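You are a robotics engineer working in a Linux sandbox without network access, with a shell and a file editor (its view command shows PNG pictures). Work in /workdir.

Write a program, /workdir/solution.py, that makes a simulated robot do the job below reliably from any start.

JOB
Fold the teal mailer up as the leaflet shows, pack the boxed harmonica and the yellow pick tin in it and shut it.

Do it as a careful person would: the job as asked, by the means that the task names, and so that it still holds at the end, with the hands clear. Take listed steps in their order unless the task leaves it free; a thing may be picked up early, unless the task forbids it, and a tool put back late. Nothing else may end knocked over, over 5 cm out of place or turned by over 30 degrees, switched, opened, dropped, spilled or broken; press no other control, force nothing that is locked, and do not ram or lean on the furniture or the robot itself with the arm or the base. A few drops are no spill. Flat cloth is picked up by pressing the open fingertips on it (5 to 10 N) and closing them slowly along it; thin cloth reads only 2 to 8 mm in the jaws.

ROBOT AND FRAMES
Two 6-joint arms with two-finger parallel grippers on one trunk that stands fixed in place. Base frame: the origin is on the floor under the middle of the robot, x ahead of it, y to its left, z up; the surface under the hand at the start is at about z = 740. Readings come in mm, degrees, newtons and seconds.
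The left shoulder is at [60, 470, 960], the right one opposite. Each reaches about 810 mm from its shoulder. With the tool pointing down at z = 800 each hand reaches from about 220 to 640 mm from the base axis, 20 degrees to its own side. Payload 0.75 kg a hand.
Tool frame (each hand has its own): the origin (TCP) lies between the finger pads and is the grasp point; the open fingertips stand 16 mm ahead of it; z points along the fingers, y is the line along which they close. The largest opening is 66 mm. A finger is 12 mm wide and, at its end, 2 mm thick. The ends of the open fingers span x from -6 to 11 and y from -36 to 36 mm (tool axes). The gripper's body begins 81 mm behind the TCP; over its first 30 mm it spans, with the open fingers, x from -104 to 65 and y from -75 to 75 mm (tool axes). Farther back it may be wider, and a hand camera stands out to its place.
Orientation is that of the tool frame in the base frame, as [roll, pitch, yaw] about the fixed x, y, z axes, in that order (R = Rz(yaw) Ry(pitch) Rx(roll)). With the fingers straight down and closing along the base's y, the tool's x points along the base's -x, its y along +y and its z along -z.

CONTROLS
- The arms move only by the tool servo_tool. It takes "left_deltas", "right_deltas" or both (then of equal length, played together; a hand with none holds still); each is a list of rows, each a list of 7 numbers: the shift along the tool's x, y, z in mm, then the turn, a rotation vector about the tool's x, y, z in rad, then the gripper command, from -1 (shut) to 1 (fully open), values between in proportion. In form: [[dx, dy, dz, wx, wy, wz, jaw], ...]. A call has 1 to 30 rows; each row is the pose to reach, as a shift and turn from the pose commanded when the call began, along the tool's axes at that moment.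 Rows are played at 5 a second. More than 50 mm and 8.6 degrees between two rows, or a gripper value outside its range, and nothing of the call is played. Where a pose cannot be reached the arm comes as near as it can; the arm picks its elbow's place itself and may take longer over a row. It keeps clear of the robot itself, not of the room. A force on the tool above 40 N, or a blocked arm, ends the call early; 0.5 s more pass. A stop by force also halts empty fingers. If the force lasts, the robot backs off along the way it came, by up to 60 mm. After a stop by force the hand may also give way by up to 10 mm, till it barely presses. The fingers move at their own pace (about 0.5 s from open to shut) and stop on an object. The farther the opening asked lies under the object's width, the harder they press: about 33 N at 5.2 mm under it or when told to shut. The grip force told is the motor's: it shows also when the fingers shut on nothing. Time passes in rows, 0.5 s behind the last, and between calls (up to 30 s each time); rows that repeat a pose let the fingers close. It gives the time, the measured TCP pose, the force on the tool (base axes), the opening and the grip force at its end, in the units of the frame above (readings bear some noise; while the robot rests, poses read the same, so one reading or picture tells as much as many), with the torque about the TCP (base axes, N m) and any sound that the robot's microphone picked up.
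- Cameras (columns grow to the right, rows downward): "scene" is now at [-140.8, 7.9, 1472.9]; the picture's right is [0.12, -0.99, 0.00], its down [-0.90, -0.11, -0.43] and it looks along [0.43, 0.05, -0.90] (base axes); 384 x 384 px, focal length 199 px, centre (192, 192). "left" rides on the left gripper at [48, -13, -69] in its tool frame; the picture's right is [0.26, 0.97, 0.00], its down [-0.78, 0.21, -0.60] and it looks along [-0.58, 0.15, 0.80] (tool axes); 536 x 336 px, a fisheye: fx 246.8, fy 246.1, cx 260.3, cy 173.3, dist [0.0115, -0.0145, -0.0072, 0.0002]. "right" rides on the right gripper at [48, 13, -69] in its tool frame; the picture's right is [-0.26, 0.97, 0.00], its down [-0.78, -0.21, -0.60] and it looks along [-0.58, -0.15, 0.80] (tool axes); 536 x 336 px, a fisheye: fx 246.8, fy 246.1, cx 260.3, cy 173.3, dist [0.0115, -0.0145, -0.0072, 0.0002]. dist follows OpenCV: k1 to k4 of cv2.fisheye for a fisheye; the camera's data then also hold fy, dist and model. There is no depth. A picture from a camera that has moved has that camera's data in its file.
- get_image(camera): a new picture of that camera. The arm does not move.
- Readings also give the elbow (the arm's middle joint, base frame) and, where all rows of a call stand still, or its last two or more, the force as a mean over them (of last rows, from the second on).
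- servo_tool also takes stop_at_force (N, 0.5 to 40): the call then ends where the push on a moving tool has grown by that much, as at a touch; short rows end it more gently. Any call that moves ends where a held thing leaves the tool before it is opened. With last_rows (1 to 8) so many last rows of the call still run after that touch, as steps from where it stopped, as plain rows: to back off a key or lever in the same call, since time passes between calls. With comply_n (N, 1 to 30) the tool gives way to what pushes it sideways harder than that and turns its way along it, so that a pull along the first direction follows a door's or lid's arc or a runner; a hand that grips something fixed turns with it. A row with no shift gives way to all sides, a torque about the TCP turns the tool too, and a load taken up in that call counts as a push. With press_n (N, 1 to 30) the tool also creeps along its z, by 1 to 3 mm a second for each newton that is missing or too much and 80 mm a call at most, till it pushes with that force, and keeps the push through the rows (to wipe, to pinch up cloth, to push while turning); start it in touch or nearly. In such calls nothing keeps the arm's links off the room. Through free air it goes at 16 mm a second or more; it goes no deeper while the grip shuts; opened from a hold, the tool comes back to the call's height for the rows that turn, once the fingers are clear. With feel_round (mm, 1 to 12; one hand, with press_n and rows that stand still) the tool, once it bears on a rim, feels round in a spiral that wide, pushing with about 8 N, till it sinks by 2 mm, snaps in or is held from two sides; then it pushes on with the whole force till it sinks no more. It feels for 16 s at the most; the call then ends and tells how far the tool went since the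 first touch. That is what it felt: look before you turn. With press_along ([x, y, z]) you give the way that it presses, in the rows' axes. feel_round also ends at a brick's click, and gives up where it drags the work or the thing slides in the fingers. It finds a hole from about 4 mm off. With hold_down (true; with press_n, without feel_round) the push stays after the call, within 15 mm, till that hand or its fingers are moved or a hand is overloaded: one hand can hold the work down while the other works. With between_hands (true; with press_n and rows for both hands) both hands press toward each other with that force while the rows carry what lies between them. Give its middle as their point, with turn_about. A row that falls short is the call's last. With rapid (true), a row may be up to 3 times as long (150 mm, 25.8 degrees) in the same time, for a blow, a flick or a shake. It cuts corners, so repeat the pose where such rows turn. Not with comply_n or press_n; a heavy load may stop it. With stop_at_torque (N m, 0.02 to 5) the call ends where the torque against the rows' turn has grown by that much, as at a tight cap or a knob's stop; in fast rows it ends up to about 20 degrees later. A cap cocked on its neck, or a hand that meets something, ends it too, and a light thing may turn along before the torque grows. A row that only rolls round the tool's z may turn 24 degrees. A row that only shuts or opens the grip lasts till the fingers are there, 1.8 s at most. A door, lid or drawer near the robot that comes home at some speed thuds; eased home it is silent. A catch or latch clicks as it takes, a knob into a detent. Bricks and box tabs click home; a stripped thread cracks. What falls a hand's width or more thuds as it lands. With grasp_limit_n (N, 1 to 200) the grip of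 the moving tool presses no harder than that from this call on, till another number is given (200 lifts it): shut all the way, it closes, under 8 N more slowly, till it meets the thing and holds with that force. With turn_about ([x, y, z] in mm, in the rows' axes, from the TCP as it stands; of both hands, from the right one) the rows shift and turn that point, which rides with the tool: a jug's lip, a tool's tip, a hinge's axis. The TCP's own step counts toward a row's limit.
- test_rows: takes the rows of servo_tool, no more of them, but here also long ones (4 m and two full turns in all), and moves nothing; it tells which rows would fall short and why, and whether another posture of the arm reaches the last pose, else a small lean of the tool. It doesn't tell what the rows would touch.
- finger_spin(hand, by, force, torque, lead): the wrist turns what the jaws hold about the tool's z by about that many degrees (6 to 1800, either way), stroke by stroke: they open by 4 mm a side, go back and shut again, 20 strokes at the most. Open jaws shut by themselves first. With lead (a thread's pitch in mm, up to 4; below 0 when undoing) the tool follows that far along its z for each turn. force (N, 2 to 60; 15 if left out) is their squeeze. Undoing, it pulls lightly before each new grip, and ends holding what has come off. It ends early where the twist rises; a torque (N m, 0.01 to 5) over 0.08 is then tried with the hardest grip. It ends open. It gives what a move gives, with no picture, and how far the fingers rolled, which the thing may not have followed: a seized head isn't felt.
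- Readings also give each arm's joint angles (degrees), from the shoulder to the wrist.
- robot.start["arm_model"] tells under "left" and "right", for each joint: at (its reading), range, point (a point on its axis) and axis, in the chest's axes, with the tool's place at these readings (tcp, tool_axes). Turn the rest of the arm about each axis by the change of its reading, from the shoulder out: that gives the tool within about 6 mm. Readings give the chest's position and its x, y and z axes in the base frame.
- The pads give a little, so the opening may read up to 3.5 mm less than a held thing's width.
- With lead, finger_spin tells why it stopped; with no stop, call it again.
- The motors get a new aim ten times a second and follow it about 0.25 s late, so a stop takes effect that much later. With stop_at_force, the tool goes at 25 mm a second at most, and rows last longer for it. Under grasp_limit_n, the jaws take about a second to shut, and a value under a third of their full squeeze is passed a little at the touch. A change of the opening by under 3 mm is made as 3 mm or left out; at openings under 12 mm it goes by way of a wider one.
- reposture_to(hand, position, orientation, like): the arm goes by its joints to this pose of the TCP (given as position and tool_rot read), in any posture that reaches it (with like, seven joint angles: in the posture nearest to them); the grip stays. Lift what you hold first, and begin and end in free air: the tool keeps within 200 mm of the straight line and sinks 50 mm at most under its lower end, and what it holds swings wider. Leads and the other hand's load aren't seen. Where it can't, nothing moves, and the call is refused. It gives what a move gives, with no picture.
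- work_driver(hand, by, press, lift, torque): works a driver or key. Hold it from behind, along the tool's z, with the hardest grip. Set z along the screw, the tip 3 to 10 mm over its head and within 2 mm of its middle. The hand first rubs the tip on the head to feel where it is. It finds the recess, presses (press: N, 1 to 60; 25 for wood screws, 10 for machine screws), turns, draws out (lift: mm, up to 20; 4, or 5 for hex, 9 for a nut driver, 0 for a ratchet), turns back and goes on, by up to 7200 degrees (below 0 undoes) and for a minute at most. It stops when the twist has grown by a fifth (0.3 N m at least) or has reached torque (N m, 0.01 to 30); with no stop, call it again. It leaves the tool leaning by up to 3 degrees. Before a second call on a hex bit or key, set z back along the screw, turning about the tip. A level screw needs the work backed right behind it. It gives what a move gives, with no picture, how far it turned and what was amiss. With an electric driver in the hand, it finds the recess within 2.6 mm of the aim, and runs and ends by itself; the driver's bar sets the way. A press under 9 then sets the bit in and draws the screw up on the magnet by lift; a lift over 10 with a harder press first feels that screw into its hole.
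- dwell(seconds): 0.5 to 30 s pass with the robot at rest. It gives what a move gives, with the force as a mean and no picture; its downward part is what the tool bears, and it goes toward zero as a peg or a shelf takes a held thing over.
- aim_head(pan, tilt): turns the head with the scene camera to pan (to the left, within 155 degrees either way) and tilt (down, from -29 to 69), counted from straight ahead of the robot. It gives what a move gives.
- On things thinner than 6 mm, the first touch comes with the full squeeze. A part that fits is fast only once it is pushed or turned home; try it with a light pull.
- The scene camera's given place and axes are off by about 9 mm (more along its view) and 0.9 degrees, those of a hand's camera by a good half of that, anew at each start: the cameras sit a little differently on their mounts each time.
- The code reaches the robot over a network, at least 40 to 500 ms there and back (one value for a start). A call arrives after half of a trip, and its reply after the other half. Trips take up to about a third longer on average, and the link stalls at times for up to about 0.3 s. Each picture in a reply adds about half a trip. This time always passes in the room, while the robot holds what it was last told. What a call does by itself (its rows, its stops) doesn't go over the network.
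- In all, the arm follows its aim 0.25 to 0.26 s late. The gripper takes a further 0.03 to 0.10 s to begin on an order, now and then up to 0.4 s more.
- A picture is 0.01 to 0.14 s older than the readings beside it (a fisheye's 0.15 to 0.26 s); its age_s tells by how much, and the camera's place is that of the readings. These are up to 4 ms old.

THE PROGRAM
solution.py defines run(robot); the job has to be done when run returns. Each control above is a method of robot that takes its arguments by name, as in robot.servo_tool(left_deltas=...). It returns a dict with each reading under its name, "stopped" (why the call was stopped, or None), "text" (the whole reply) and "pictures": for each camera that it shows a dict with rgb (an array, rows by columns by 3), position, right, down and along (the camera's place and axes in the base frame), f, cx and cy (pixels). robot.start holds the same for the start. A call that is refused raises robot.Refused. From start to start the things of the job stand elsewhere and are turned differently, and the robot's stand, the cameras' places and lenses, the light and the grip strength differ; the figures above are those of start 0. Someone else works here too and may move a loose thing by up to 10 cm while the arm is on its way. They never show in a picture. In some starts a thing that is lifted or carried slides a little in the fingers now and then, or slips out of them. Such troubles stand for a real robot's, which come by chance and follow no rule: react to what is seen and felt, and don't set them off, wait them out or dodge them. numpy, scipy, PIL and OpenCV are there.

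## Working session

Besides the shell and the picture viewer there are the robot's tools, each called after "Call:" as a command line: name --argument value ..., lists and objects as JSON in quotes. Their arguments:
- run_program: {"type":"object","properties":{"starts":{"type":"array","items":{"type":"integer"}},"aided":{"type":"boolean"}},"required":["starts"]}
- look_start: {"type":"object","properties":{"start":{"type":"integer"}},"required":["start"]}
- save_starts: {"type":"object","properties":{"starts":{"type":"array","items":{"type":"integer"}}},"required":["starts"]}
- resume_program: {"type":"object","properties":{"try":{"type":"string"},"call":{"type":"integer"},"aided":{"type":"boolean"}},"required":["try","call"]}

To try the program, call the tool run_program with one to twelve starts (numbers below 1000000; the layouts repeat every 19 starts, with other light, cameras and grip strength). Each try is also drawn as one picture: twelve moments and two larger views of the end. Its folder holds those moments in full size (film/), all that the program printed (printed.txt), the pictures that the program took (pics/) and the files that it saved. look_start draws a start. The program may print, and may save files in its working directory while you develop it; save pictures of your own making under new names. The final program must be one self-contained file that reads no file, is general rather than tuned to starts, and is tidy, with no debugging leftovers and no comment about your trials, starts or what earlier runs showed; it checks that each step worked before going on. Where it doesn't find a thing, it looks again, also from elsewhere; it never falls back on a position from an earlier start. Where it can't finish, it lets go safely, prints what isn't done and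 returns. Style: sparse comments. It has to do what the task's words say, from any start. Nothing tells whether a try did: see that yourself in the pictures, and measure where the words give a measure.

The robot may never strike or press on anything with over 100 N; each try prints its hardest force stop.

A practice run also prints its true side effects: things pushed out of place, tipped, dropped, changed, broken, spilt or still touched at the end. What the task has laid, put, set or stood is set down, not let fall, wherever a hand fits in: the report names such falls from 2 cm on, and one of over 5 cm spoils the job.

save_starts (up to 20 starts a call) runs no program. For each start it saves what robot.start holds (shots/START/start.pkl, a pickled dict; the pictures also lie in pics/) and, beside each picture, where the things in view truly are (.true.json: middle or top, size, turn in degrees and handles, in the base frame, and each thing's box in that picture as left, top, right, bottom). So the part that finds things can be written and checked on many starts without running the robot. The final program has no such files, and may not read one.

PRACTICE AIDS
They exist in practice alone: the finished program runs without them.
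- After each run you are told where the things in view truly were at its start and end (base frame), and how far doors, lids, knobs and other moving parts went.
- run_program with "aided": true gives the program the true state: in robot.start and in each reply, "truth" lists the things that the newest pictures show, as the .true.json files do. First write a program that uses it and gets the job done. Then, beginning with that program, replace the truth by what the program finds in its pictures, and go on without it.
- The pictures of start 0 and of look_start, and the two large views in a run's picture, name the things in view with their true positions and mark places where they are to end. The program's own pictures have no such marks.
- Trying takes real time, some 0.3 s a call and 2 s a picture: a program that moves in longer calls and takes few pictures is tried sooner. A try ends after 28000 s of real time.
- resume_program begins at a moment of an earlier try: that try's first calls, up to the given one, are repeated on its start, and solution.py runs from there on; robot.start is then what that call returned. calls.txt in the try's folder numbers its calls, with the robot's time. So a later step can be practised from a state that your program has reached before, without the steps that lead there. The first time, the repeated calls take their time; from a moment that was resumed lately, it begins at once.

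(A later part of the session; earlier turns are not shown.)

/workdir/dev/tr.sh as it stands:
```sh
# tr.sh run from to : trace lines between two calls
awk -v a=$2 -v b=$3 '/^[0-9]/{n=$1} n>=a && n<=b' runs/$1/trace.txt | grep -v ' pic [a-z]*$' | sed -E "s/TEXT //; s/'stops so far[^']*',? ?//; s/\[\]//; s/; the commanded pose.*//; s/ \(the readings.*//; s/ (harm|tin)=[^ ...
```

View /workdir/runs/060_start31/film.png

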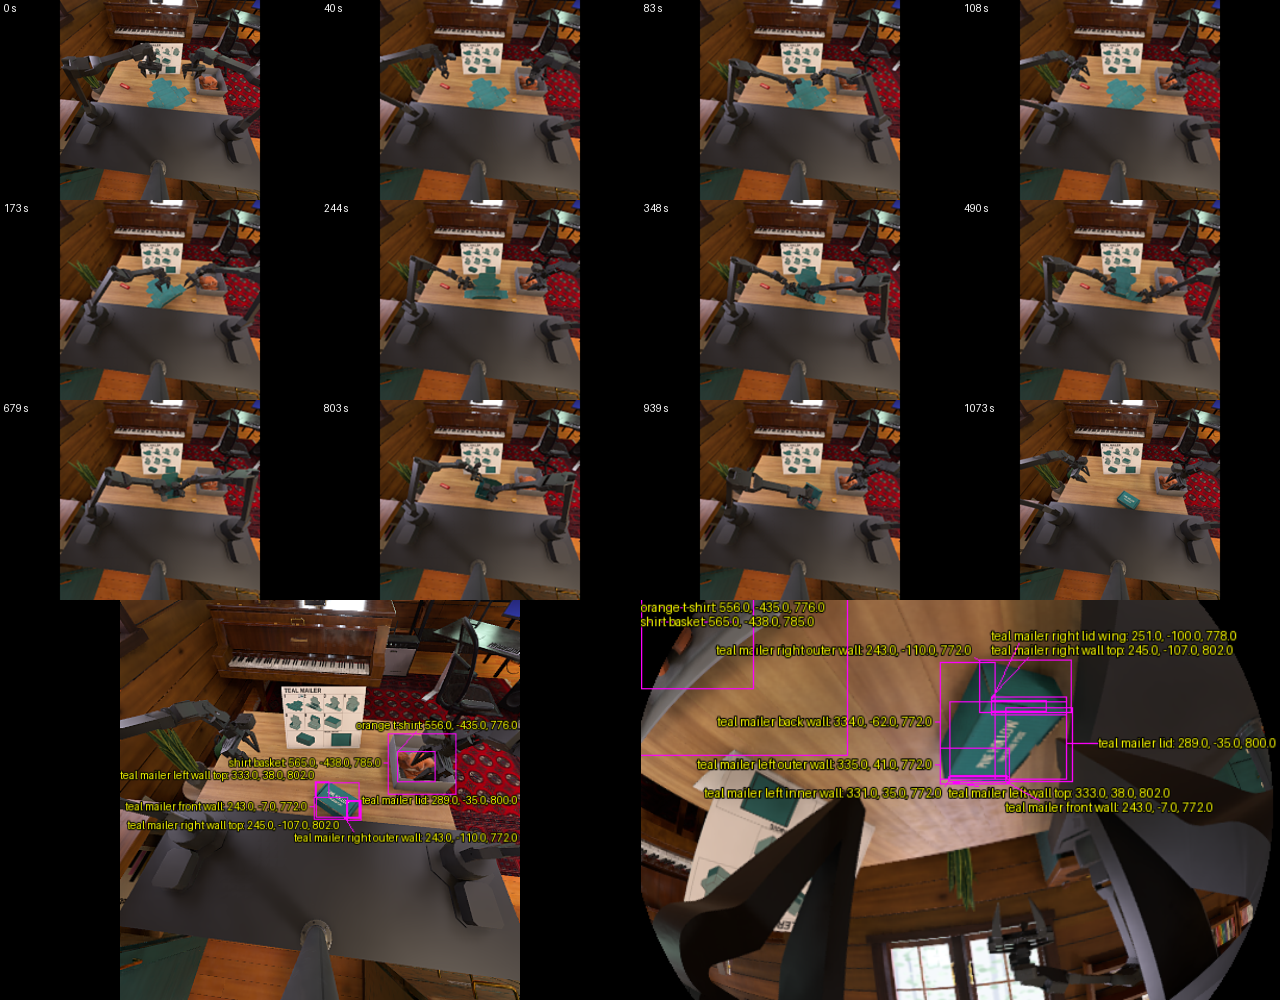

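Call:
run_program --starts '[19,23,25,28,30,32,36,37]' --aided true

```text
start 19: the program ran to its end; ended at 1118 s after 542 calls; force stops 1, the hardest at 42 N; side effects: none; picture: runs/061_start19/film.png
truly, at the start (base frame, mm): teal mailer middle [289.0, 1.0, 741.0], turned -73.0 degrees; boxed harmonica middle [397.0, 306.0, 750.0], turned -37.0 degrees; teal mailer inside top [293.0, 2.0, 743.0], turned -73.0 degrees; yellow pick tin middle [335.0, -280.0, 748.0], turned -90.0 degrees; teal mailer left lid wing middle [419.0, 144.0, 741.0], turned to 0.0 degrees (shut 90.0, open 0.0); teal mailer left back ear middle [336.0, 128.0, 741.0], turned to 0.0 degrees (shut 90.0, open 0.0); teal mailer left wall top middle [244.0, 147.0, 741.0], turned to 0.0 degrees (shut 90.0, open 0.0); teal mailer left inner wall middle [235.0, 179.0, 741.0], turned to 0.0 degrees (shut 90.0, open 0.0); teal mailer left outer wall middle [254.0, 114.0, 741.0], turned to -0.0 degrees (shut 90.0, open 0.0); teal mailer lid middle [448.0, 49.0, 741.0], turned to -0.0 degrees (shut 90.0, open 0.0); teal mailer back wall middle [369.0, 25.0, 741.0], turned to -0.0 degrees (shut 90.0, open 0.0); teal mailer right wall top middle [333.0, -146.0, 741.0], turned to 0.0 degrees (shut 90.0, open 0.0); teal mailer right outer wall middle [323.0, -113.0, 741.0], turned to -0.0 degrees (shut 90.0, open 0.0); teal mailer right inner wall middle [343.0, -178.0, 741.0], turned to 0.0 degrees (shut 90.0, open 0.0); teal mailer right front ear middle [241.0, -127.0, 741.0], turned to -0.0 degrees (shut 90.0, open 0.0); teal mailer tuck flap middle [523.0, 72.0, 741.0], turned to -0.0 degrees (shut 90.0, open 0.0)
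truly, at the end (base frame, mm): teal mailer right wall top middle [261.0, -103.0, 802.0], turned to 93.8 degrees (shut 90.0, open 0.0); teal mailer right outer wall middle [259.0, -106.0, 772.0], turned to 89.6 degrees (shut 90.0, open 0.0); teal mailer right lid wing middle [267.0, -95.0, 778.0], turned to 93.8 degrees (shut 90.0, open 0.0); teal mailer right inner wall middle [263.0, -100.0, 772.0], turned to 85.5 degrees (shut 90.0, open 0.0); teal mailer left wall top middle [345.0, 45.0, 803.0], turned to 89.7 degrees (shut 90.0, open 0.0); teal mailer back wall middle [349.0, -56.0, 772.0], turned to 91.1 degrees (shut 90.0, open 0.0); teal mailer lid middle [303.0, -30.0, 800.0], turned to 91.5 degrees (shut 90.0, open 0.0); teal mailer left outer wall middle [347.0, 48.0, 772.0], turned to 89.5 degrees (shut 90.0, open 0.0); teal mailer left inner wall middle [343.0, 41.0, 773.0], turned to 89.6 degrees (shut 90.0, open 0.0); orange t-shirt middle [556.0, -435.0, 776.0], its own corners (two of the hem, then the upper outer ends) [[560.0, -514.0, 745.0], [552.0, -442.0, 745.0], [654.0, -386.0, 745.0], [479.0, -490.0, 745.0]], the middle of its top edge [578.0, -351.0, 749.0], 20% lying open; shirt basket middle [565.0, -438.0, 785.0], turned 0.0 degrees; teal mailer front wall middle [256.0, -3.0, 772.0], turned to 89.3 degrees (shut 90.0, open 0.0)
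truly, parts that move: teal mailer left lid wing turns from 90 (shut) to 0 (open) degrees: 0 at the start, -1.2 to 160.4 on the way, 93.2 at the end; teal mailer left back ear turns from 90 (shut) to 0 (open) degrees: 0 at the start, -31.5 to 148.2 on the way, 89.5 at the end; teal mailer left wall top turns from 90 (shut) to 0 (open) degrees: 0 at the start, 0 to 99.4 on the way, 89.7 at the end; teal mailer left inner wall turns from 90 (shut) to 0 (open) degrees: 0 at the start, 0 to 111.1 on the way, 89.6 at the end; teal mailer left outer wall turns from 90 (shut) to 0 (open) degrees: -0 at the start, -1.9 to 90.4 on the way, 89.5 at the end; teal mailer lid turns from 90 (shut) to 0 (open) degrees: -0 at the start, -16.1 to 91.5 on the way, 91.5 at the end; teal mailer back wall turns from 90 (shut) to 0 (open) degrees: -0 at the start, -0 to 146.2 on the way, 91.1 at the end; teal mailer right wall top turns from 90 (shut) to 0 (open) degrees: 0 at the start, 0 to 97.4 on the way, 93.8 at the end
Trying to raise the back wall: stopped in row 6 (left hand): the force on the tool passed its limit at 42 N (the readings are from after the stop); the commanded pose is now the measured one
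 at call 124
END

start 23: the program ran to its end; ended at 1176 s after 491 calls; force stops 0; side effects: none; picture: runs/061_start23/film.png
truly, at the start (base frame, mm): teal mailer middle [334.0, 8.0, 741.0], turned -81.0 degrees; boxed harmonica middle [427.0, 414.0, 750.0], turned -150.0 degrees; teal mailer inside top [338.0, 9.0, 743.0], turned -81.0 degrees; yellow pick tin middle [335.0, -280.0, 748.0], turned -90.0 degrees; teal mailer right outer wall middle [352.0, -109.0, 741.0], turned to -0.0 degrees (shut 90.0, open 0.0); teal mailer right wall top middle [358.0, -143.0, 741.0], turned to 0.0 degrees (shut 90.0, open 0.0); teal mailer right front ear middle [269.0, -111.0, 741.0], turned to -0.0 degrees (shut 90.0, open 0.0); teal mailer right inner wall middle [363.0, -176.0, 741.0], turned to 0.0 degrees (shut 90.0, open 0.0); teal mailer right back ear middle [432.0, -86.0, 741.0], turned to 0.0 degrees (shut 90.0, open 0.0); teal mailer front wall middle [252.0, -4.0, 741.0], turned to 0.0 degrees (shut 90.0, open 0.0); teal mailer left wall top middle [311.0, 159.0, 741.0], turned to 0.0 degrees (shut 90.0, open 0.0); teal mailer left outer wall middle [316.0, 126.0, 741.0], turned to -0.0 degrees (shut 90.0, open 0.0); teal mailer left inner wall middle [306.0, 192.0, 741.0], turned to 0.0 degrees (shut 90.0, open 0.0); teal mailer back wall middle [417.0, 21.0, 741.0], turned to -0.0 degrees (shut 90.0, open 0.0); teal mailer left back ear middle [399.0, 128.0, 741.0], turned to 0.0 degrees (shut 90.0, open 0.0); teal mailer left front ear middle [236.0, 103.0, 741.0], turned to -0.0 degrees (shut 90.0, open 0.0)
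truly, at the end (base frame, mm): teal mailer right wall top middle [261.0, -112.0, 802.0], turned to 90.9 degrees (shut 90.0, open 0.0); teal mailer right outer wall middle [259.0, -115.0, 772.0], turned to 89.5 degrees (shut 90.0, open 0.0); teal mailer right lid wing middle [266.0, -104.0, 778.0], turned to 94.1 degrees (shut 90.0, open 0.0); teal mailer right inner wall middle [263.0, -109.0, 772.0], turned to 88.4 degrees (shut 90.0, open 0.0); teal mailer left wall top middle [344.0, 37.0, 803.0], turned to 87.6 degrees (shut 90.0, open 0.0); teal mailer back wall middle [349.0, -63.0, 772.0], turned to 91.2 degrees (shut 90.0, open 0.0); teal mailer lid middle [303.0, -38.0, 800.0], turned to 91.3 degrees (shut 90.0, open 0.0); teal mailer left outer wall middle [346.0, 40.0, 772.0], turned to 89.5 degrees (shut 90.0, open 0.0); teal mailer left inner wall middle [342.0, 33.0, 773.0], turned to 91.7 degrees (shut 90.0, open 0.0); orange t-shirt middle [556.0, -435.0, 776.0], its own corners (two of the hem, then the upper outer ends) [[560.0, -514.0, 745.0], [552.0, -442.0, 745.0], [654.0, -386.0, 745.0], [479.0, -490.0, 745.0]], the middle of its top edge [578.0, -351.0, 749.0], 20% lying open; shirt basket middle [565.0, -438.0, 785.0], turned 0.0 degrees; teal mailer front wall middle [256.0, -11.0, 772.0], turned to 89.2 degrees (shut 90.0, open 0.0)
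truly, parts that move: teal mailer right outer wall turns from 90 (shut) to 0 (open) degrees: -0 at the start, -0 to 90.5 on the way, 89.5 at the end; teal mailer right wall top turns from 90 (shut) to 0 (open) degrees: 0 at the start, 0 to 97.7 on the way, 90.9 at the end; teal mailer right front ear turns from 90 (shut) to 0 (open) degrees: -0 at the start, -27.9 to 143.9 on the way, 89.5 at the end; teal mailer right inner wall turns from 90 (shut) to 0 (open) degrees: 0 at the start, -0.1 to 111.3 on the way, 88.4 at the end; teal mailer right back ear turns from 90 (shut) to 0 (open) degrees: 0 at the start, -23 to 152.2 on the way, 89.5 at the end; teal mailer front wall turns from 90 (shut) to 0 (open) degrees: 0 at the start, 0 to 146.7 on the way, 89.2 at the end; teal mailer left wall top turns from 90 (shut) to 0 (open) degrees: 0 at the start, 0 to 99.4 on the way, 87.6 at the end; teal mailer left outer wall turns from 90 (shut) to 0 (open) degrees: -0 at the start, -0 to 90.4 on the way, 89.5 at the end
END

start 25: the program ran to its end; ended at 1204 s after 550 calls; force stops 0; side effects: none; picture: runs/061_start25/film.png
truly, at the start (base frame, mm): teal mailer middle [282.0, 35.0, 741.0], turned -59.0 degrees; boxed harmonica middle [424.0, 349.0, 750.0], turned 159.0 degrees; teal mailer inside top [286.0, 37.0, 743.0], turned -59.0 degrees; yellow pick tin middle [335.0, -280.0, 748.0], turned -90.0 degrees; teal mailer left lid wing middle [373.0, 206.0, 741.0], turned to 0.0 degrees (shut 90.0, open 0.0); teal mailer left back ear middle [296.0, 170.0, 741.0], turned to 0.0 degrees (shut 90.0, open 0.0); teal mailer lid middle [424.0, 121.0, 741.0], turned to -0.0 degrees (shut 90.0, open 0.0); teal mailer back wall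 middle [354.0, 78.0, 741.0], turned to -0.0 degrees (shut 90.0, open 0.0); teal mailer tuck flap middle [492.0, 162.0, 741.0], turned to -0.0 degrees (shut 90.0, open 0.0); teal mailer left outer wall middle [220.0, 136.0, 741.0], turned to -0.0 degrees (shut 90.0, open 0.0); teal mailer left wall top middle [203.0, 165.0, 741.0], turned to 0.0 degrees (shut 90.0, open 0.0); teal mailer right front ear middle [268.0, -101.0, 741.0], turned to -0.0 degrees (shut 90.0, open 0.0); teal mailer right lid wing middle [476.0, 36.0, 741.0], turned to 0.0 degrees (shut 90.0, open 0.0); teal mailer left inner wall middle [186.0, 194.0, 741.0], turned to 0.0 degrees (shut 90.0, open 0.0); teal mailer right outer wall middle [344.0, -67.0, 741.0], turned to -0.0 degrees (shut 90.0, open 0.0); teal mailer right wall top middle [362.0, -96.0, 741.0], turned to 0.0 degrees (shut 90.0, open 0.0)
truly, at the end (base frame, mm): teal mailer right wall top middle [256.0, -106.0, 802.0], turned to 91.6 degrees (shut 90.0, open 0.0); teal mailer right outer wall middle [255.0, -109.0, 772.0], turned to 89.5 degrees (shut 90.0, open 0.0); teal mailer right lid wing middle [262.0, -98.0, 778.0], turned to 94.5 degrees (shut 90.0, open 0.0); teal mailer right inner wall middle [258.0, -103.0, 772.0], turned to 87.7 degrees (shut 90.0, open 0.0); teal mailer left wall top middle [340.0, 42.0, 802.0], turned to 93.0 degrees (shut 90.0, open 0.0); teal mailer back wall middle [344.0, -58.0, 772.0], turned to 91.1 degrees (shut 90.0, open 0.0); teal mailer lid middle [299.0, -32.0, 800.0], turned to 91.5 degrees (shut 90.0, open 0.0); teal mailer left outer wall middle [342.0, 45.0, 772.0], turned to 89.6 degrees (shut 90.0, open 0.0); teal mailer left inner wall middle [338.0, 39.0, 772.0], turned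 to 86.3 degrees (shut 90.0, open 0.0); orange t-shirt middle [556.0, -435.0, 776.0], its own corners (two of the hem, then the upper outer ends) [[560.0, -514.0, 745.0], [552.0, -442.0, 745.0], [654.0, -386.0, 745.0], [479.0, -490.0, 745.0]], the middle of its top edge [579.0, -351.0, 749.0], 20% lying open; shirt basket middle [565.0, -438.0, 785.0], turned 0.0 degrees; teal mailer front wall middle [251.0, -5.0, 772.0], turned to 89.2 degrees (shut 90.0, open 0.0)
truly, parts that move: teal mailer left lid wing turns from 90 (shut) to 0 (open) degrees: 0 at the start, 0 to 161.3 on the way, 94.6 at the end; teal mailer left back ear turns from 90 (shut) to 0 (open) degrees: 0 at the start, -32 to 146.3 on the way, 89.5 at the end; teal mailer lid turns from 90 (shut) to 0 (open) degrees: -0 at the start, -17 to 91.5 on the way, 91.5 at the end; teal mailer back wall turns from 90 (shut) to 0 (open) degrees: -0 at the start, -0 to 146 on the way, 91.1 at the end; teal mailer tuck flap turns from 90 (shut) to 0 (open) degrees: -0 at the start, -0 to 119.9 on the way, 88.1 at the end; teal mailer left outer wall turns from 90 (shut) to 0 (open) degrees: -0 at the start, -0.6 to 90.4 on the way, 89.6 at the end; teal mailer left wall top turns from 90 (shut) to 0 (open) degrees: 0 at the start, 0 to 99.3 on the way, 93 at the end; teal mailer right front ear turns from 90 (shut) to 0 (open) degrees: -0 at the start, -27.8 to 144.9 on the way, 89.5 at the end
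END

start 28: the program ran to its end; ended at 1256 s after 557 calls; force stops 2, the hardest at 41 N; side effects: none; picture: runs/061_start28/film.png
truly, at the start (base frame, mm): teal mailer middle [288.0, 6.0, 741.0], turned -70.0 degrees; boxed harmonica middle [407.0, 394.0, 750.0], turned -16.0 degrees; teal mailer inside top [292.0, 8.0, 743.0], turned -70.0 degrees; yellow pick tin middle [335.0, -280.0, 748.0], turned -90.0 degrees; teal mailer right outer wall middle [329.0, -105.0, 741.0], turned to -0.0 degrees (shut 90.0, open 0.0); teal mailer right wall top middle [341.0, -137.0, 741.0], turned to 0.0 degrees (shut 90.0, open 0.0); teal mailer right back ear middle [403.0, -67.0, 741.0], turned to 0.0 degrees (shut 90.0, open 0.0); teal mailer left lid wing middle [411.0, 157.0, 741.0], turned to 0.0 degrees (shut 90.0, open 0.0); teal mailer right inner wall middle [352.0, -168.0, 741.0], turned to 0.0 degrees (shut 90.0, open 0.0); teal mailer left back ear middle [329.0, 137.0, 741.0], turned to 0.0 degrees (shut 90.0, open 0.0); teal mailer right front ear middle [248.0, -124.0, 741.0], turned to -0.0 degrees (shut 90.0, open 0.0); teal mailer back wall middle [367.0, 35.0, 741.0], turned to -0.0 degrees (shut 90.0, open 0.0); teal mailer front wall middle [210.0, -22.0, 741.0], turned to 0.0 degrees (shut 90.0, open 0.0); teal mailer right lid wing middle [479.0, -30.0, 741.0], turned to 0.0 degrees (shut 90.0, open 0.0); teal mailer lid middle [445.0, 64.0, 741.0], turned to -0.0 degrees (shut 90.0, open 0.0); teal mailer left wall top middle [236.0, 150.0, 741.0], turned to 0.0 degrees (shut 90.0, open 0.0)
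truly, at the end (base frame, mm): teal mailer right wall top middle [255.0, -107.0, 803.0], turned to 84.8 degrees (shut 90.0, open 0.0); teal mailer right outer wall middle [253.0, -110.0, 772.0], turned to 89.6 degrees (shut 90.0, open 0.0); teal mailer right inner wall middle [257.0, -104.0, 773.0], turned to 94.5 degrees (shut 90.0, open 0.0); teal mailer left wall top middle [344.0, 38.0, 802.0], turned to 91.7 degrees (shut 90.0, open 0.0); teal mailer back wall middle [344.0, -62.0, 772.0], turned to 91.2 degrees (shut 90.0, open 0.0); teal mailer lid middle [300.0, -35.0, 800.0], turned to 91.4 degrees (shut 90.0, open 0.0); teal mailer left outer wall middle [346.0, 41.0, 772.0], turned to 89.6 degrees (shut 90.0, open 0.0); teal mailer left inner wall middle [342.0, 35.0, 772.0], turned to 87.6 degrees (shut 90.0, open 0.0); orange t-shirt middle [556.0, -435.0, 776.0], its own corners (two of the hem, then the upper outer ends) [[560.0, -514.0, 745.0], [552.0, -442.0, 745.0], [654.0, -386.0, 745.0], [479.0, -490.0, 745.0]], the middle of its top edge [578.0, -351.0, 749.0], 20% lying open; shirt basket middle [565.0, -438.0, 785.0], turned 0.0 degrees; teal mailer front wall middle [253.0, -6.0, 772.0], turned to 89.2 degrees (shut 90.0, open 0.0)
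truly, parts that move: teal mailer right outer wall turns from 90 (shut) to 0 (open) degrees: -0 at the start, -0 to 90.5 on the way, 89.6 at the end; teal mailer right wall top turns from 90 (shut) to 0 (open) degrees: 0 at the start, 0 to 94 on the way, 84.8 at the end; teal mailer right back ear turns from 90 (shut) to 0 (open) degrees: 0 at the start, -21.3 to 145.5 on the way, 89.5 at the end; teal mailer left lid wing turns from 90 (shut) to 0 (open) degrees: 0 at the start, -2.2 to 160.5 on the way, 94.2 at the end; teal mailer right inner wall turns from 90 (shut) to 0 (open) degrees: 0 at the start, 0 to 110.6 on the way, 94.5 at the end; teal mailer left back ear turns from 90 (shut) to 0 (open) degrees: 0 at the start, -30.8 to 145.9 on the way, 89.5 at the end; teal mailer right front ear turns from 90 (shut) to 0 (open) degrees: -0 at the start, -27.9 to 143.6 on the way, 89.5 at the end; teal mailer back wall turns from 90 (shut) to 0 (open) degrees: -0 at the start, -0 to 145.6 on the way, 91.2 at the end
Trying to raise the back wall: stopped in row 6 (left hand): the force on the tool passed its limit at 41 N (the readings are from after the stop); the commanded pose is now the measured one
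 at call 124
Trying to raise the back wall: stopped in row 6 (left hand): the force on the tool passed its limit at 41 N (the readings are from after the stop); the commanded pose is now the measured one
 at call 152
END

start 30: the program ran to its end; ended at 1071 s after 494 calls; force stops 0; side effects: none; picture: runs/061_start30/film.png
truly, at the start (base frame, mm): teal mailer middle [294.0, 60.0, 741.0], turned -117.0 degrees; boxed harmonica middle [409.0, 393.0, 750.0], turned -159.0 degrees; teal mailer inside top [297.0, 59.0, 743.0], turned -117.0 degrees; yellow pick tin middle [335.0, -280.0, 748.0], turned -90.0 degrees; teal mailer right outer wall middle [241.0, -46.0, 741.0], turned to -0.0 degrees (shut 90.0, open 0.0); teal mailer right back ear middle [319.0, -74.0, 741.0], turned to 0.0 degrees (shut 90.0, open 0.0); teal mailer right wall top middle [225.0, -76.0, 741.0], turned to 0.0 degrees (shut 90.0, open 0.0); teal mailer right inner wall middle [211.0, -106.0, 741.0], turned to 0.0 degrees (shut 90.0, open 0.0); teal mailer back wall middle [369.0, 23.0, 741.0], turned to -0.0 degrees (shut 90.0, open 0.0); teal mailer right front ear middle [171.0, 0.0, 741.0], turned to -0.0 degrees (shut 90.0, open 0.0); teal mailer right lid wing middle [399.0, -103.0, 741.0], turned to 0.0 degrees (shut 90.0, open 0.0); teal mailer front wall middle [219.0, 98.0, 741.0], turned to 0.0 degrees (shut 90.0, open 0.0); teal mailer left inner wall middle [377.0, 227.0, 741.0], turned to 0.0 degrees (shut 90.0, open 0.0); teal mailer lid middle [443.0, -14.0, 741.0], turned to -0.0 degrees (shut 90.0, open 0.0); teal mailer left wall top middle [362.0, 197.0, 741.0], turned to 0.0 degrees (shut 90.0, open 0.0); teal mailer left back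 ear middle [416.0, 121.0, 741.0], turned to 0.0 degrees (shut 90.0, open 0.0)
truly, at the end (base frame, mm): teal mailer right wall top middle [251.0, -106.0, 802.0], turned to 93.7 degrees (shut 90.0, open 0.0); teal mailer right outer wall middle [250.0, -109.0, 772.0], turned to 89.6 degrees (shut 90.0, open 0.0); teal mailer right lid wing middle [257.0, -98.0, 778.0], turned to 93.8 degrees (shut 90.0, open 0.0); teal mailer right inner wall middle [253.0, -103.0, 772.0], turned to 85.7 degrees (shut 90.0, open 0.0); teal mailer left wall top middle [336.0, 42.0, 802.0], turned to 92.9 degrees (shut 90.0, open 0.0); teal mailer back wall middle [340.0, -59.0, 772.0], turned to 91.2 degrees (shut 90.0, open 0.0); teal mailer lid middle [294.0, -33.0, 800.0], turned to 91.3 degrees (shut 90.0, open 0.0); teal mailer left outer wall middle [338.0, 44.0, 772.0], turned to 89.6 degrees (shut 90.0, open 0.0); teal mailer left inner wall middle [334.0, 38.0, 772.0], turned to 86.4 degrees (shut 90.0, open 0.0); orange t-shirt middle [556.0, -435.0, 776.0], its own corners (two of the hem, then the upper outer ends) [[560.0, -514.0, 745.0], [552.0, -442.0, 745.0], [654.0, -386.0, 745.0], [479.0, -490.0, 745.0]], the middle of its top edge [578.0, -351.0, 749.0], 20% lying open; shirt basket middle [565.0, -438.0, 785.0], turned 0.0 degrees; teal mailer front wall middle [247.0, -6.0, 772.0], turned to 89.2 degrees (shut 90.0, open 0.0)
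truly, parts that move: teal mailer right outer wall turns from 90 (shut) to 0 (open) degrees: -0 at the start, -0 to 90.5 on the way, 89.6 at the end; teal mailer right back ear turns from 90 (shut) to 0 (open) degrees: 0 at the start, -31.3 to 151.9 on the way, 89.5 at the end; teal mailer right wall top turns from 90 (shut) to 0 (open) degrees: 0 at the start, 0 to 97.7 on the way, 93.7 at the end; teal mailer right inner wall turns from 90 (shut) to 0 (open) degrees: 0 at the start, 0 to 110.2 on the way, 85.7 at the end; teal mailer back wall turns from 90 (shut) to 0 (open) degrees: -0 at the start, -0 to 146 on the way, 91.2 at the end; teal mailer right front ear turns from 90 (shut) to 0 (open) degrees: -0 at the start, -27.9 to 138.9 on the way, 89.5 at the end; teal mailer right lid wing turns from 90 (shut) to 0 (open) degrees: 0 at the start, 0 to 160.1 on the way, 93.8 at the end; teal mailer front wall turns from 90 (shut) to 0 (open) degrees: 0 at the start, 0 to 147 on the way, 89.2 at the end
END

start 32: the program ran to its end; ended at 935 s after 460 calls; force stops 6, the hardest at 41 N; side effects: none; picture: runs/061_start32/film.png
truly, at the start (base frame, mm): teal mailer middle [266.0, -2.0, 741.0], turned -62.0 degrees; boxed harmonica middle [427.0, 320.0, 750.0], turned -81.0 degrees; teal mailer inside top [270.0, 0.0, 743.0], turned -62.0 degrees; yellow pick tin middle [335.0, -280.0, 748.0], turned -90.0 degrees; teal mailer right outer wall middle [323.0, -107.0, 741.0], turned to -0.0 degrees (shut 90.0, open 0.0); teal mailer right wall top middle [338.0, -136.0, 741.0], turned to 0.0 degrees (shut 90.0, open 0.0); teal mailer right inner wall middle [354.0, -166.0, 741.0], turned to 0.0 degrees (shut 90.0, open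 0.0); teal mailer right back ear middle [390.0, -58.0, 741.0], turned to 0.0 degrees (shut 90.0, open 0.0); teal mailer right front ear middle [245.0, -136.0, 741.0], turned to -0.0 degrees (shut 90.0, open 0.0); teal mailer back wall middle [341.0, 38.0, 741.0], turned to -0.0 degrees (shut 90.0, open 0.0); teal mailer front wall middle [193.0, -41.0, 741.0], turned to 0.0 degrees (shut 90.0, open 0.0); teal mailer right lid wing middle [460.0, -11.0, 741.0], turned to 0.0 degrees (shut 90.0, open 0.0); teal mailer left back ear middle [288.0, 133.0, 741.0], turned to 0.0 degrees (shut 90.0, open 0.0); teal mailer left outer wall middle [210.0, 103.0, 741.0], turned to -0.0 degrees (shut 90.0, open 0.0); teal mailer left wall top middle [194.0, 133.0, 741.0], turned to 0.0 degrees (shut 90.0, open 0.0); teal mailer left inner wall middle [179.0, 163.0, 741.0], turned to 0.0 degrees (shut 90.0, open 0.0)
truly, at the end (base frame, mm): teal mailer middle [347.0, -19.0, 741.0], turned -43.0 degrees; boxed harmonica middle [427.0, 320.0, 750.0], turned -81.0 degrees; teal mailer inside top [350.0, -16.0, 743.0], turned -43.0 degrees; yellow pick tin middle [335.0, -280.0, 748.0], turned -90.0 degrees; teal mailer right front ear middle [371.0, -154.0, 742.0], turned to 0.0 degrees (shut 90.0, open 0.0); teal mailer left lid wing middle [387.0, 171.0, 742.0], turned to -0.0 degrees (shut 90.0, open 0.0); teal mailer left back ear middle [323.0, 115.0, 742.0], turned to 0.0 degrees (shut 90.0, open 0.0); teal mailer right inner wall middle [484.0, -145.0, 742.0], turned to -0.0 degrees (shut 90.0, open 0.0); teal mailer right wall top middle [460.0, -123.0, 742.0], turned to -0.0 degrees (shut 90.0, open 0.0); teal mailer front wall middle [291.0, -81.0, 742.0], turned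 to 0.0 degrees (shut 90.0, open 0.0); teal mailer right outer wall middle [435.0, -100.0, 742.0], turned to 0.0 degrees (shut 90.0, open 0.0); teal mailer left inner wall middle [210.0, 106.0, 742.0], turned to -0.0 degrees (shut 90.0, open 0.0); teal mailer tuck flap middle [513.0, 161.0, 742.0], turned to 0.0 degrees (shut 90.0, open 0.0); orange t-shirt middle [556.0, -435.0, 776.0], its own corners (two of the hem, then the upper outer ends) [[560.0, -514.0, 745.0], [552.0, -442.0, 745.0], [654.0, -386.0, 745.0], [479.0, -490.0, 745.0]], the middle of its top edge [578.0, -351.0, 749.0], 20% lying open; teal mailer left wall top middle [235.0, 84.0, 742.0], turned to -0.0 degrees (shut 90.0, open 0.0); teal mailer lid middle [460.0, 103.0, 742.0], turned to 0.0 degrees (shut 90.0, open 0.0)
truly, parts that move: teal mailer right outer wall turns from 90 (shut) to 0 (open) degrees: -0 at the start, -0 to -0 on the way, 0 at the end; teal mailer right wall top turns from 90 (shut) to 0 (open) degrees: 0 at the start, 0 to 0 on the way, -0 at the end; teal mailer right inner wall turns from 90 (shut) to 0 (open) degrees: 0 at the start, 0 to 0 on the way, -0 at the end; teal mailer right back ear turns from 90 (shut) to 0 (open) degrees: 0 at the start, 0 to 0 on the way, 0 at the end; teal mailer right front ear turns from 90 (shut) to 0 (open) degrees: -0 at the start, -0 to -0 on the way, 0 at the end; teal mailer back wall turns from 90 (shut) to 0 (open) degrees: -0 at the start, -0 to -0 on the way, -0 at the end; teal mailer front wall turns from 90 (shut) to 0 (open) degrees: 0 at the start, 0 to 0 on the way, 0 at the end; teal mailer right lid wing turns from 90 (shut) to 0 (open) degrees: 0 at the start, 0 to 0 on the way, -0 at the end
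Trying to find the mailer: the pictures of the blank disagree
 at call 31
Trying to find the mailer: the pictures of the blank disagree
 at call 74
Trying to find the mailer: the pictures of the blank disagree
 at call 117
Trying to find the mailer: the pictures of the blank disagree
 at call 160
Trying to find the mailer: the pictures of the blank disagree
 at call 203
Trying to raise the front wall: stopped in row 6 (right hand): the force on the tool passed its limit at 41 N (the readings are from after the stop); the commanded pose is now the measured one
 at call 318
Trying to raise the front wall: stopped in row 4 (right hand): the force on the tool passed its limit at 40 N (the readings are from after the stop); the commanded pose is now the measured one
 at call 344
Trying to raise the front wall: stopped in row 4 (right hand): the force on the tool passed its limit at 40 N (the readings are from after the stop); the commanded pose is now the measured one
 at call 370
Trying to raise the front wall: stopped in row 6 (right hand): the force on the tool passed its limit at 41 N (the readings are from after the stop); the commanded pose is now the measured one
 at call 396
Trying to raise the front wall: stopped in row 7 (right hand): the force on the tool passed its limit at 40 N (the readings are from after the stop); the commanded pose is now the measured one
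 at call 422
Trying to raise the front wall: stopped in row 7 (right hand): the force on the tool passed its limit at 40 N (the readings are from after the stop); the commanded pose is now the measured one
 at call 448
GAVE UP 1

start 36: the program ran to its end; ended at 1066 s after 514 calls; force stops 0; side effects: none; picture: runs/061_start36/film.png
truly, at the start (base frame, mm): teal mailer middle [295.0, 34.0, 741.0], turned -124.0 degrees; boxed harmonica middle [444.0, 325.0, 750.0], turned 128.0 degrees; teal mailer inside top [299.0, 32.0, 743.0], turned -124.0 degrees; yellow pick tin middle [335.0, -280.0, 748.0], turned -90.0 degrees; teal mailer right back ear middle [304.0, -102.0, 741.0], turned to 0.0 degrees (shut 90.0, open 0.0); teal mailer right lid wing middle [379.0, -141.0, 741.0], turned to 0.0 degrees (shut 90.0, open 0.0); teal mailer back wall middle [365.0, -13.0, 741.0], turned to -0.0 degrees (shut 90.0, open 0.0); teal mailer lid middle [434.0, -59.0, 741.0], turned to -0.0 degrees (shut 90.0, open 0.0); teal mailer right outer wall middle [229.0, -65.0, 741.0], turned to -0.0 degrees (shut 90.0, open 0.0); teal mailer right wall top middle [210.0, -93.0, 741.0], turned to 0.0 degrees (shut 90.0, open 0.0); teal mailer right inner wall middle [192.0, -121.0, 741.0], turned to 0.0 degrees (shut 90.0, open 0.0); teal mailer tuck flap middle [499.0, -102.0, 741.0], turned to -0.0 degrees (shut 90.0, open 0.0); teal mailer left lid wing middle [489.0, 24.0, 741.0], turned to 0.0 degrees (shut 90.0, open 0.0); teal mailer right front ear middle [166.0, -10.0, 741.0], turned to -0.0 degrees (shut 90.0, open 0.0); teal mailer left back ear middle [424.0, 78.0, 741.0], turned to 0.0 degrees (shut 90.0, open 0.0); teal mailer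 front wall middle [226.0, 80.0, 741.0], turned to 0.0 degrees (shut 90.0, open 0.0)
truly, at the end (base frame, mm): teal mailer right wall top middle [259.0, -110.0, 803.0], turned to 82.9 degrees (shut 90.0, open 0.0); teal mailer right outer wall middle [257.0, -113.0, 772.0], turned to 89.6 degrees (shut 90.0, open 0.0); teal mailer right inner wall middle [261.0, -107.0, 773.0], turned to 96.3 degrees (shut 90.0, open 0.0); teal mailer left wall top middle [346.0, 37.0, 802.0], turned to 91.3 degrees (shut 90.0, open 0.0); teal mailer back wall middle [348.0, -64.0, 772.0], turned to 91.2 degrees (shut 90.0, open 0.0); teal mailer lid middle [303.0, -37.0, 800.0], turned to 91.3 degrees (shut 90.0, open 0.0); teal mailer left outer wall middle [348.0, 39.0, 772.0], turned to 89.6 degrees (shut 90.0, open 0.0); teal mailer left inner wall middle [344.0, 33.0, 772.0], turned to 88.0 degrees (shut 90.0, open 0.0); orange t-shirt middle [556.0, -435.0, 776.0], its own corners (two of the hem, then the upper outer ends) [[560.0, -514.0, 745.0], [552.0, -442.0, 745.0], [654.0, -386.0, 745.0], [479.0, -490.0, 745.0]], the middle of its top edge [578.0, -351.0, 749.0], 20% lying open; shirt basket middle [565.0, -438.0, 785.0], turned 0.0 degrees; teal mailer front wall middle [256.0, -9.0, 772.0], turned to 89.2 degrees (shut 90.0, open 0.0)
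truly, parts that move: teal mailer right back ear turns from 90 (shut) to 0 (open) degrees: 0 at the start, -22.3 to 151.6 on the way, 89.5 at the end; teal mailer right lid wing turns from 90 (shut) to 0 (open) degrees: 0 at the start, 0 to 161.1 on the way, 92.9 at the end; teal mailer back wall turns from 90 (shut) to 0 (open) degrees: -0 at the start, -0 to 140.1 on the way, 91.2 at the end; teal mailer lid turns from 90 (shut) to 0 (open) degrees: -0 at the start, -16.5 to 91.3 on the way, 91.3 at the end; teal mailer right outer wall turns from 90 (shut) to 0 (open) degrees: -0 at the start, -0.3 to 90.5 on the way, 89.6 at the end; teal mailer right wall top turns from 90 (shut) to 0 (open) degrees: 0 at the start, 0 to 83.1 on the way, 82.9 at the end; teal mailer right inner wall turns from 90 (shut) to 0 (open) degrees: 0 at the start, 0 to 112.6 on the way, 96.3 at the end; teal mailer tuck flap turns from 90 (shut) to 0 (open) degrees: -0 at the start, -0 to 119.2 on the way, 88.3 at the end
Trying to raise, roll and lock the right side wall: the tabs do not click
 at call 248
END

start 37: the program ran to its end; ended at 1417 s after 785 calls; force stops 2, the hardest at 53 N; side effects: none; picture: runs/061_start37/film.png
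truly, at the start (base frame, mm): teal mailer middle [321.0, 45.0, 741.0], turned -58.0 degrees; boxed harmonica middle [449.0, 335.0, 750.0], turned -115.0 degrees; teal mailer inside top [325.0, 48.0, 743.0], turned -58.0 degrees; yellow pick tin middle [335.0, -280.0, 748.0], turned -90.0 degrees; teal mailer left lid wing middle [411.0, 218.0, 741.0], turned to 0.0 degrees (shut 90.0, open 0.0); teal mailer left back ear middle [334.0, 181.0, 741.0], turned to 0.0 degrees (shut 90.0, open 0.0); teal mailer lid middle [463.0, 133.0, 741.0], turned to -0.0 degrees (shut 90.0, open 0.0); teal mailer back wall middle [393.0, 90.0, 741.0], turned to -0.0 degrees (shut 90.0, open 0.0); teal mailer left outer wall middle [259.0, 147.0, 741.0], turned to -0.0 degrees (shut 90.0, open 0.0); teal mailer left wall top middle [241.0, 175.0, 741.0], turned to 0.0 degrees (shut 90.0, open 0.0); teal mailer left inner wall middle [223.0, 204.0, 741.0], turned to 0.0 degrees (shut 90.0, open 0.0); teal mailer tuck flap middle [530.0, 174.0, 741.0], turned to -0.0 degrees (shut 90.0, open 0.0); teal mailer right front ear middle [308.0, -90.0, 741.0], turned to -0.0 degrees (shut 90.0, open 0.0); teal mailer right wall top middle [402.0, -85.0, 741.0], turned to 0.0 degrees (shut 90.0, open 0.0); teal mailer right outer wall middle [384.0, -56.0, 741.0], turned to -0.0 degrees (shut 90.0, open 0.0); teal mailer right inner wall middle [419.0, -113.0, 741.0], turned to 0.0 degrees (shut 90.0, open 0.0)
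truly, at the end (base frame, mm): teal mailer middle [322.0, 126.0, 741.0], turned 140.0 degrees; boxed harmonica middle [290.0, 126.0, 753.0], turned 147.0 degrees; teal mailer inside top [319.0, 123.0, 743.0], turned 140.0 degrees; yellow pick tin middle [257.0, 19.0, 748.0], turned -97.0 degrees; teal mailer tuck flap middle [315.0, 119.0, 916.0], turned to 53.9 degrees (shut 90.0, open 0.0); teal mailer right lid wing middle [249.0, 160.0, 850.0], turned to 91.2 degrees (shut 90.0, open 0.0); teal mailer right wall top middle [256.0, 181.0, 802.0], turned to 91.9 degrees (shut 90.0, open 0.0); teal mailer lid middle [294.0, 93.0, 854.0], turned to 9.0 degrees (shut 90.0, open 0.0); teal mailer front wall middle [356.0, 168.0, 772.0], turned to 89.5 degrees (shut 90.0, open 0.0); teal mailer right outer wall middle [254.0, 183.0, 772.0], turned to 89.6 degrees (shut 90.0, open 0.0); teal mailer left lid wing middle [370.0, 57.0, 850.0], turned to 77.5 degrees (shut 90.0, open 0.0); teal mailer left wall top middle [387.0, 72.0, 803.0], turned to 90.1 degrees (shut 90.0, open 0.0); teal mailer back wall middle [288.0, 86.0, 772.0], turned to 91.2 degrees (shut 90.0, open 0.0); teal mailer left inner wall middle [384.0, 74.0, 773.0], turned to 89.3 degrees (shut 90.0, open 0.0); teal mailer left outer wall middle [389.0, 70.0, 772.0], turned to 89.5 degrees (shut 90.0, open 0.0); orange t-shirt middle [556.0, -435.0, 776.0], its own corners (two of the hem, then the upper outer ends) [[560.0, -514.0, 745.0], [552.0, -442.0, 745.0], [654.0, -386.0, 745.0], [479.0, -490.0, 745.0]], the middle of its top edge [578.0, -351.0, 749.0], 20% lying open
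truly, parts that move: teal mailer left lid wing turns from 90 (shut) to 0 (open) degrees: 0 at the start, -0.6 to 160.3 on the way, 77.5 at the end; teal mailer left back ear turns from 90 (shut) to 0 (open) degrees: 0 at the start, -31 to 147.3 on the way, 89.5 at the end; teal mailer lid turns from 90 (shut) to 0 (open) degrees: -0 at the start, -12.6 to 11.2 on the way, 9 at the end; teal mailer back wall turns from 90 (shut) to 0 (open) degrees: -0 at the start, -0 to 146 on the way, 91.2 at the end; teal mailer left outer wall turns from 90 (shut) to 0 (open) degrees: -0 at the start, -0 to 90.4 on the way, 89.5 at the end; teal mailer left wall top turns from 90 (shut) to 0 (open) degrees: 0 at the start, 0 to 99.3 on the way, 90.1 at the end; teal mailer left inner wall turns from 90 (shut) to 0 (open) degrees: 0 at the start, 0 to 107.6 on the way, 89.3 at the end; teal mailer tuck flap turns from 90 (shut) to 0 (open) degrees: -0 at the start, -0 to 97.4 on the way, 53.9 at the end
Trying to raise the front wall: the blank does not follow the fingers
 at call 147
Trying to bend the left wing: stopped in row 3 (right hand): the force on the tool passed its limit at 40 N (the readings are from after the stop); the commanded pose is now the measured one
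 at call 479
Trying to pack the pick tin: the pick tin has been moved
 at call 630
Trying to pack the pick tin: stopped in row 8 (right hand): the force on the tool passed its limit at 53 N (the readings are from after the stop); the commanded pose is now the measured one
 at call 664
Trying to pack the pick tin: the mailer does not look as it should
 at call 728
Trying to pack the pick tin: the mailer does not look as it should
 at call 743
Trying to pack the pick tin: the mailer does not look as it should
 at call 758
Trying to pack the pick tin: the mailer does not look as it should
 at call 773
GAVE UP 11
```

```bash
cd /workdir && grep -hE '# (cal|mount)' runs/061_start32/trace.txt | tr -s ' ' | cut -c1-170; echo; for d in runs/059* runs/060* runs/061*; do echo $d $(grep -hE '# mount' $d/trace.txt | head -2 | cut -d' ' -f7) $(grep -h '# cal' $d/trace.txt | head -1 | cut -d' ' -f6,7); done | awk '{printf "%s %s %s %s %s | ", substr($1,15), $2,$3,$4,$5}'; echo; bash dev/tr.sh 061_start37 622 668 1 | grep -vE 'settle|retreat|see 2 far(48|125)' | cut -c1-175
```

```text
 # mount left 0.96 [ 3.9 2.5 -6.5]
 # mount right 0.86 [-0.6 -2.8 -2.3]
 # cal 14 1.78 [240. -12. 27.] [264.4 -3. 27.5 0.4 0.1 -0.8 1.1 -0. -0.4 -0.1 3.8 -1. -0.8 -0.8 0.8 2. 0.7 1.7 0.1 -3.8 3.9]
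 # mount left 0.95 [ 3.8 2.6 -6.5]
 # mount right 0.86 [-0.6 -2.8 -2.4]
 # cal 14 1.77 [240. -12. 27.] [264.3 -2.8 27.5 0.4 0.1 -0.8 1.1 -0.1 -0.3 -0.1 4.2 -0.5 -0.7 -0.6 0.7 1.9 0.6 1.8 0.1 -4.2 5.3]
 # mount left 0.95 [ 3.8 2.4 -6.5]
 # mount right 0.86 [-0.6 -3. -2.4]
 # cal 14 1.64 [240. -12. 27.] [264.1 -2.7 27.5 0.4 0. -0.8 1.1 -0.1 -0.3 -0.1 4.2 -1.3 -0.6 -0.5 0.6 1.8 0.5 1.9 0.1 -4.2 6.1]
 # mount left 0.95 [ 3.9 2.4 -6.4]
 # mount right 0.88 [-0.7 -2.8 -2.4]
 # cal 14 1.91 [240. -12. 27.] [264.5 -2.7 27.5 0.3 0. -0.8 1.1 0. -0.4 -0.1 3.6 -1.5 -0.7 -0.5 0.7 1.9 0.5 1.8 0.1 -3.6 6.3]
 # mount left 0.95 [ 3.9 2.4 -6.4]
 # mount right 0.86 [-0.6 -2.9 -2.4]
 # cal 14 1.72 [240. -12. 27.] [264.5 -2.9 27.4 0.4 0.2 -1. 1.1 0.1 -0.4 -0.1 4.1 -1.1 -0.7 -0.6 0.7 1.9 0.6 1.9 0.1 -4.1 5.5]
 # mount left 0.95 [ 3.9 2.4 -6.4]
 # mount right 0.86 [-0.6 -3. -2.4]
 # cal 14 1.45 [240. -12. 27.] [265. -2.6 27.5 0.3 0.1 -0.9 1.1 -0. -0.4 -0.1 4.1 -1.2 -0.7 -0.4 0.6 1.8 0.6 1.9 0.1 -4.1 5.9]

20 1.0 1.0 14 0.88 | 21 1.0 1.0 14 0.89 | 22 1.0 1.0 14 1.18 | 24 1.0 1.0 14 0.62 | 27 1.0 1.0 14 0.92 | 35 1.0 1.0 14 0.72 | 26 1.0 1.0 13 0.64 | 27 1.0 1.0 14 0.85 | 31 1.0 1.0 14 0.69 | 35 1.0 1.0 14 0.76 | 19 1.0 1.0 14 0.53 | 23 1.0 1.0 14 0.56 | 25 1.0 1.0 14 0.9 | 28 1.0 1.0 14 0.79 | 30 1.0 1.0 14 0.88 | 32 0.96 0.86 14 1.78 | 36 1.0 1.0 14 1.02 | 37 1.0 1.0 14 0.6 | 
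622 release:943 l2:-27,81,46 e1,-4,2 w30.6 Lt=91 box=296/-31/-30/0/0 harm=326/-49/753/-120/0 
623 release:944 l5:-59,80,109 e-1,-4,2 w30.6 
624 survey:949 l21:-138,290,241 e1,-2,1 w65.4 r21:151,-213,241 e0,-2,1 w66.0 
   # see 2 far16 350/355-0 299,-33,-30 jump -6,-1,0 err 3,-2,0 Lw=90(76)
   # glimpse 0.73 [ 317.2 -281.8    0.3]
627 find:1405 r12:142,-206,147 e1,-1,-3 w66.0 
   # hover 1.0 [ 338.1 -283.2   -0. ]
629 pick:1427 r13:160,-197,53 e1,-1,-2 w66.0 tin=338/-194/748/-90/0 
630 pick:1428 pic right tin=338/-187/748/-91/0
   # close 0.09 [ 361.3 -310.6    2.1] turn 150
   # TROUBLE the pick tin has been moved
643 survey:949 l3:-137,292,239 e-1,-2,-1 w65.4 r3:156,-206,239 e0,0,-1 w66.0 
   # see 2 far16 351/354-0 299,-33,-30 jump 0,0,0 err 3,-2,0 *F=88(89) *B=90(90) *lid=-0(-1) *tuck=51(52) *Lw=74(76) *Rw=89(92)
   # glimpse 0.73 [ 317.2 -281.8    0.3]
646 find:1405 r12:142,-207,148 e1,-1,-2 w66.0 
   # hover 0.98 [ 342.  -187.8   -3.9]
648 find:1405 r6:112,-113,149 e-3,-1,-1 w66.0 
   # hover 1.0 [ 342.2 -189.4    0. ]
650 pick:1427 r13:116,-114,53 e0,-1,-2 w66.0 lid=1 tuck=54 
   # close 1.0 [ 341.1 -189.5    0.2] turn 150
652 pick:1432 r2:116,-114,32 e1,0,-1 w66.0 
653 pick:1433 r4:115,-115,5 e0,-1,0 w66.0 
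654 pick:1434 r5:115,-114,4 e1,-1,-1 w48.6 tin=337/-189/748/-92/0 
655 put_in:1461 r4:116,-114,27 e1,-1,-3 w48.6 tin=337/-189/771/-92/0 
656 put_in:1463 r4:30,-181,27 e2,-1,-3 w48.6 B=91 box=287/-30/-36/0/0 harm=314/-51/753/-126/0 tin=229/-204/771/-92/1 
657 put_in:1465 r4:-13,-138,78 e-1,-3,-2 w48.6 Rw=93 box=287/-26/-37/0/0 harm=314/-47/753/-127/0 tin=214/-145/820/-92/8 
658 put_in:1466 r7:-24,-1,78 e0,-1,0 w48.6 box=328/24/-36/0/0 harm=355/4/753/-125/0 tin=273/-21/819/-92/8 
659 put_in:1468 r11:-22,4,65 e-5,4,57 w49.8 Ri=87 Rt=93 Rw=91 box=329/26/-36/0/0 harm=356/5/753/-126/0 tin=277/-17/810/-92/7 ['stopped in row 8 (right hand): the force on the 
660 put_back:1483 r4:-25,-1,76 e-1,-1,-2 w49.8 tin=272/-20/821/-94/10 
661 put_back:1483 r6:-8,-135,79 e4,0,-1 w49.8 Rw=75 box=328/22/-34/0/0 harm=355/3/753/-124/0 tin=218/-144/825/-93/10 
662 put_back:1483 r8:32,-180,30 e4,0,0 w49.8 tin=232/-204/777/-93/9 
663 put_back:1483 r5:116,-110,30 e1,4,0 w49.8 tin=339/-185/778/-92/8 
664 put_back:1484 r5:117,-112,8 e2,2,0 w49.8 tin=339/-187/756/-92/8 
   # TROUBLE stopped in row 8 (right hand): the force on the tool passed its limit at 53 N
```

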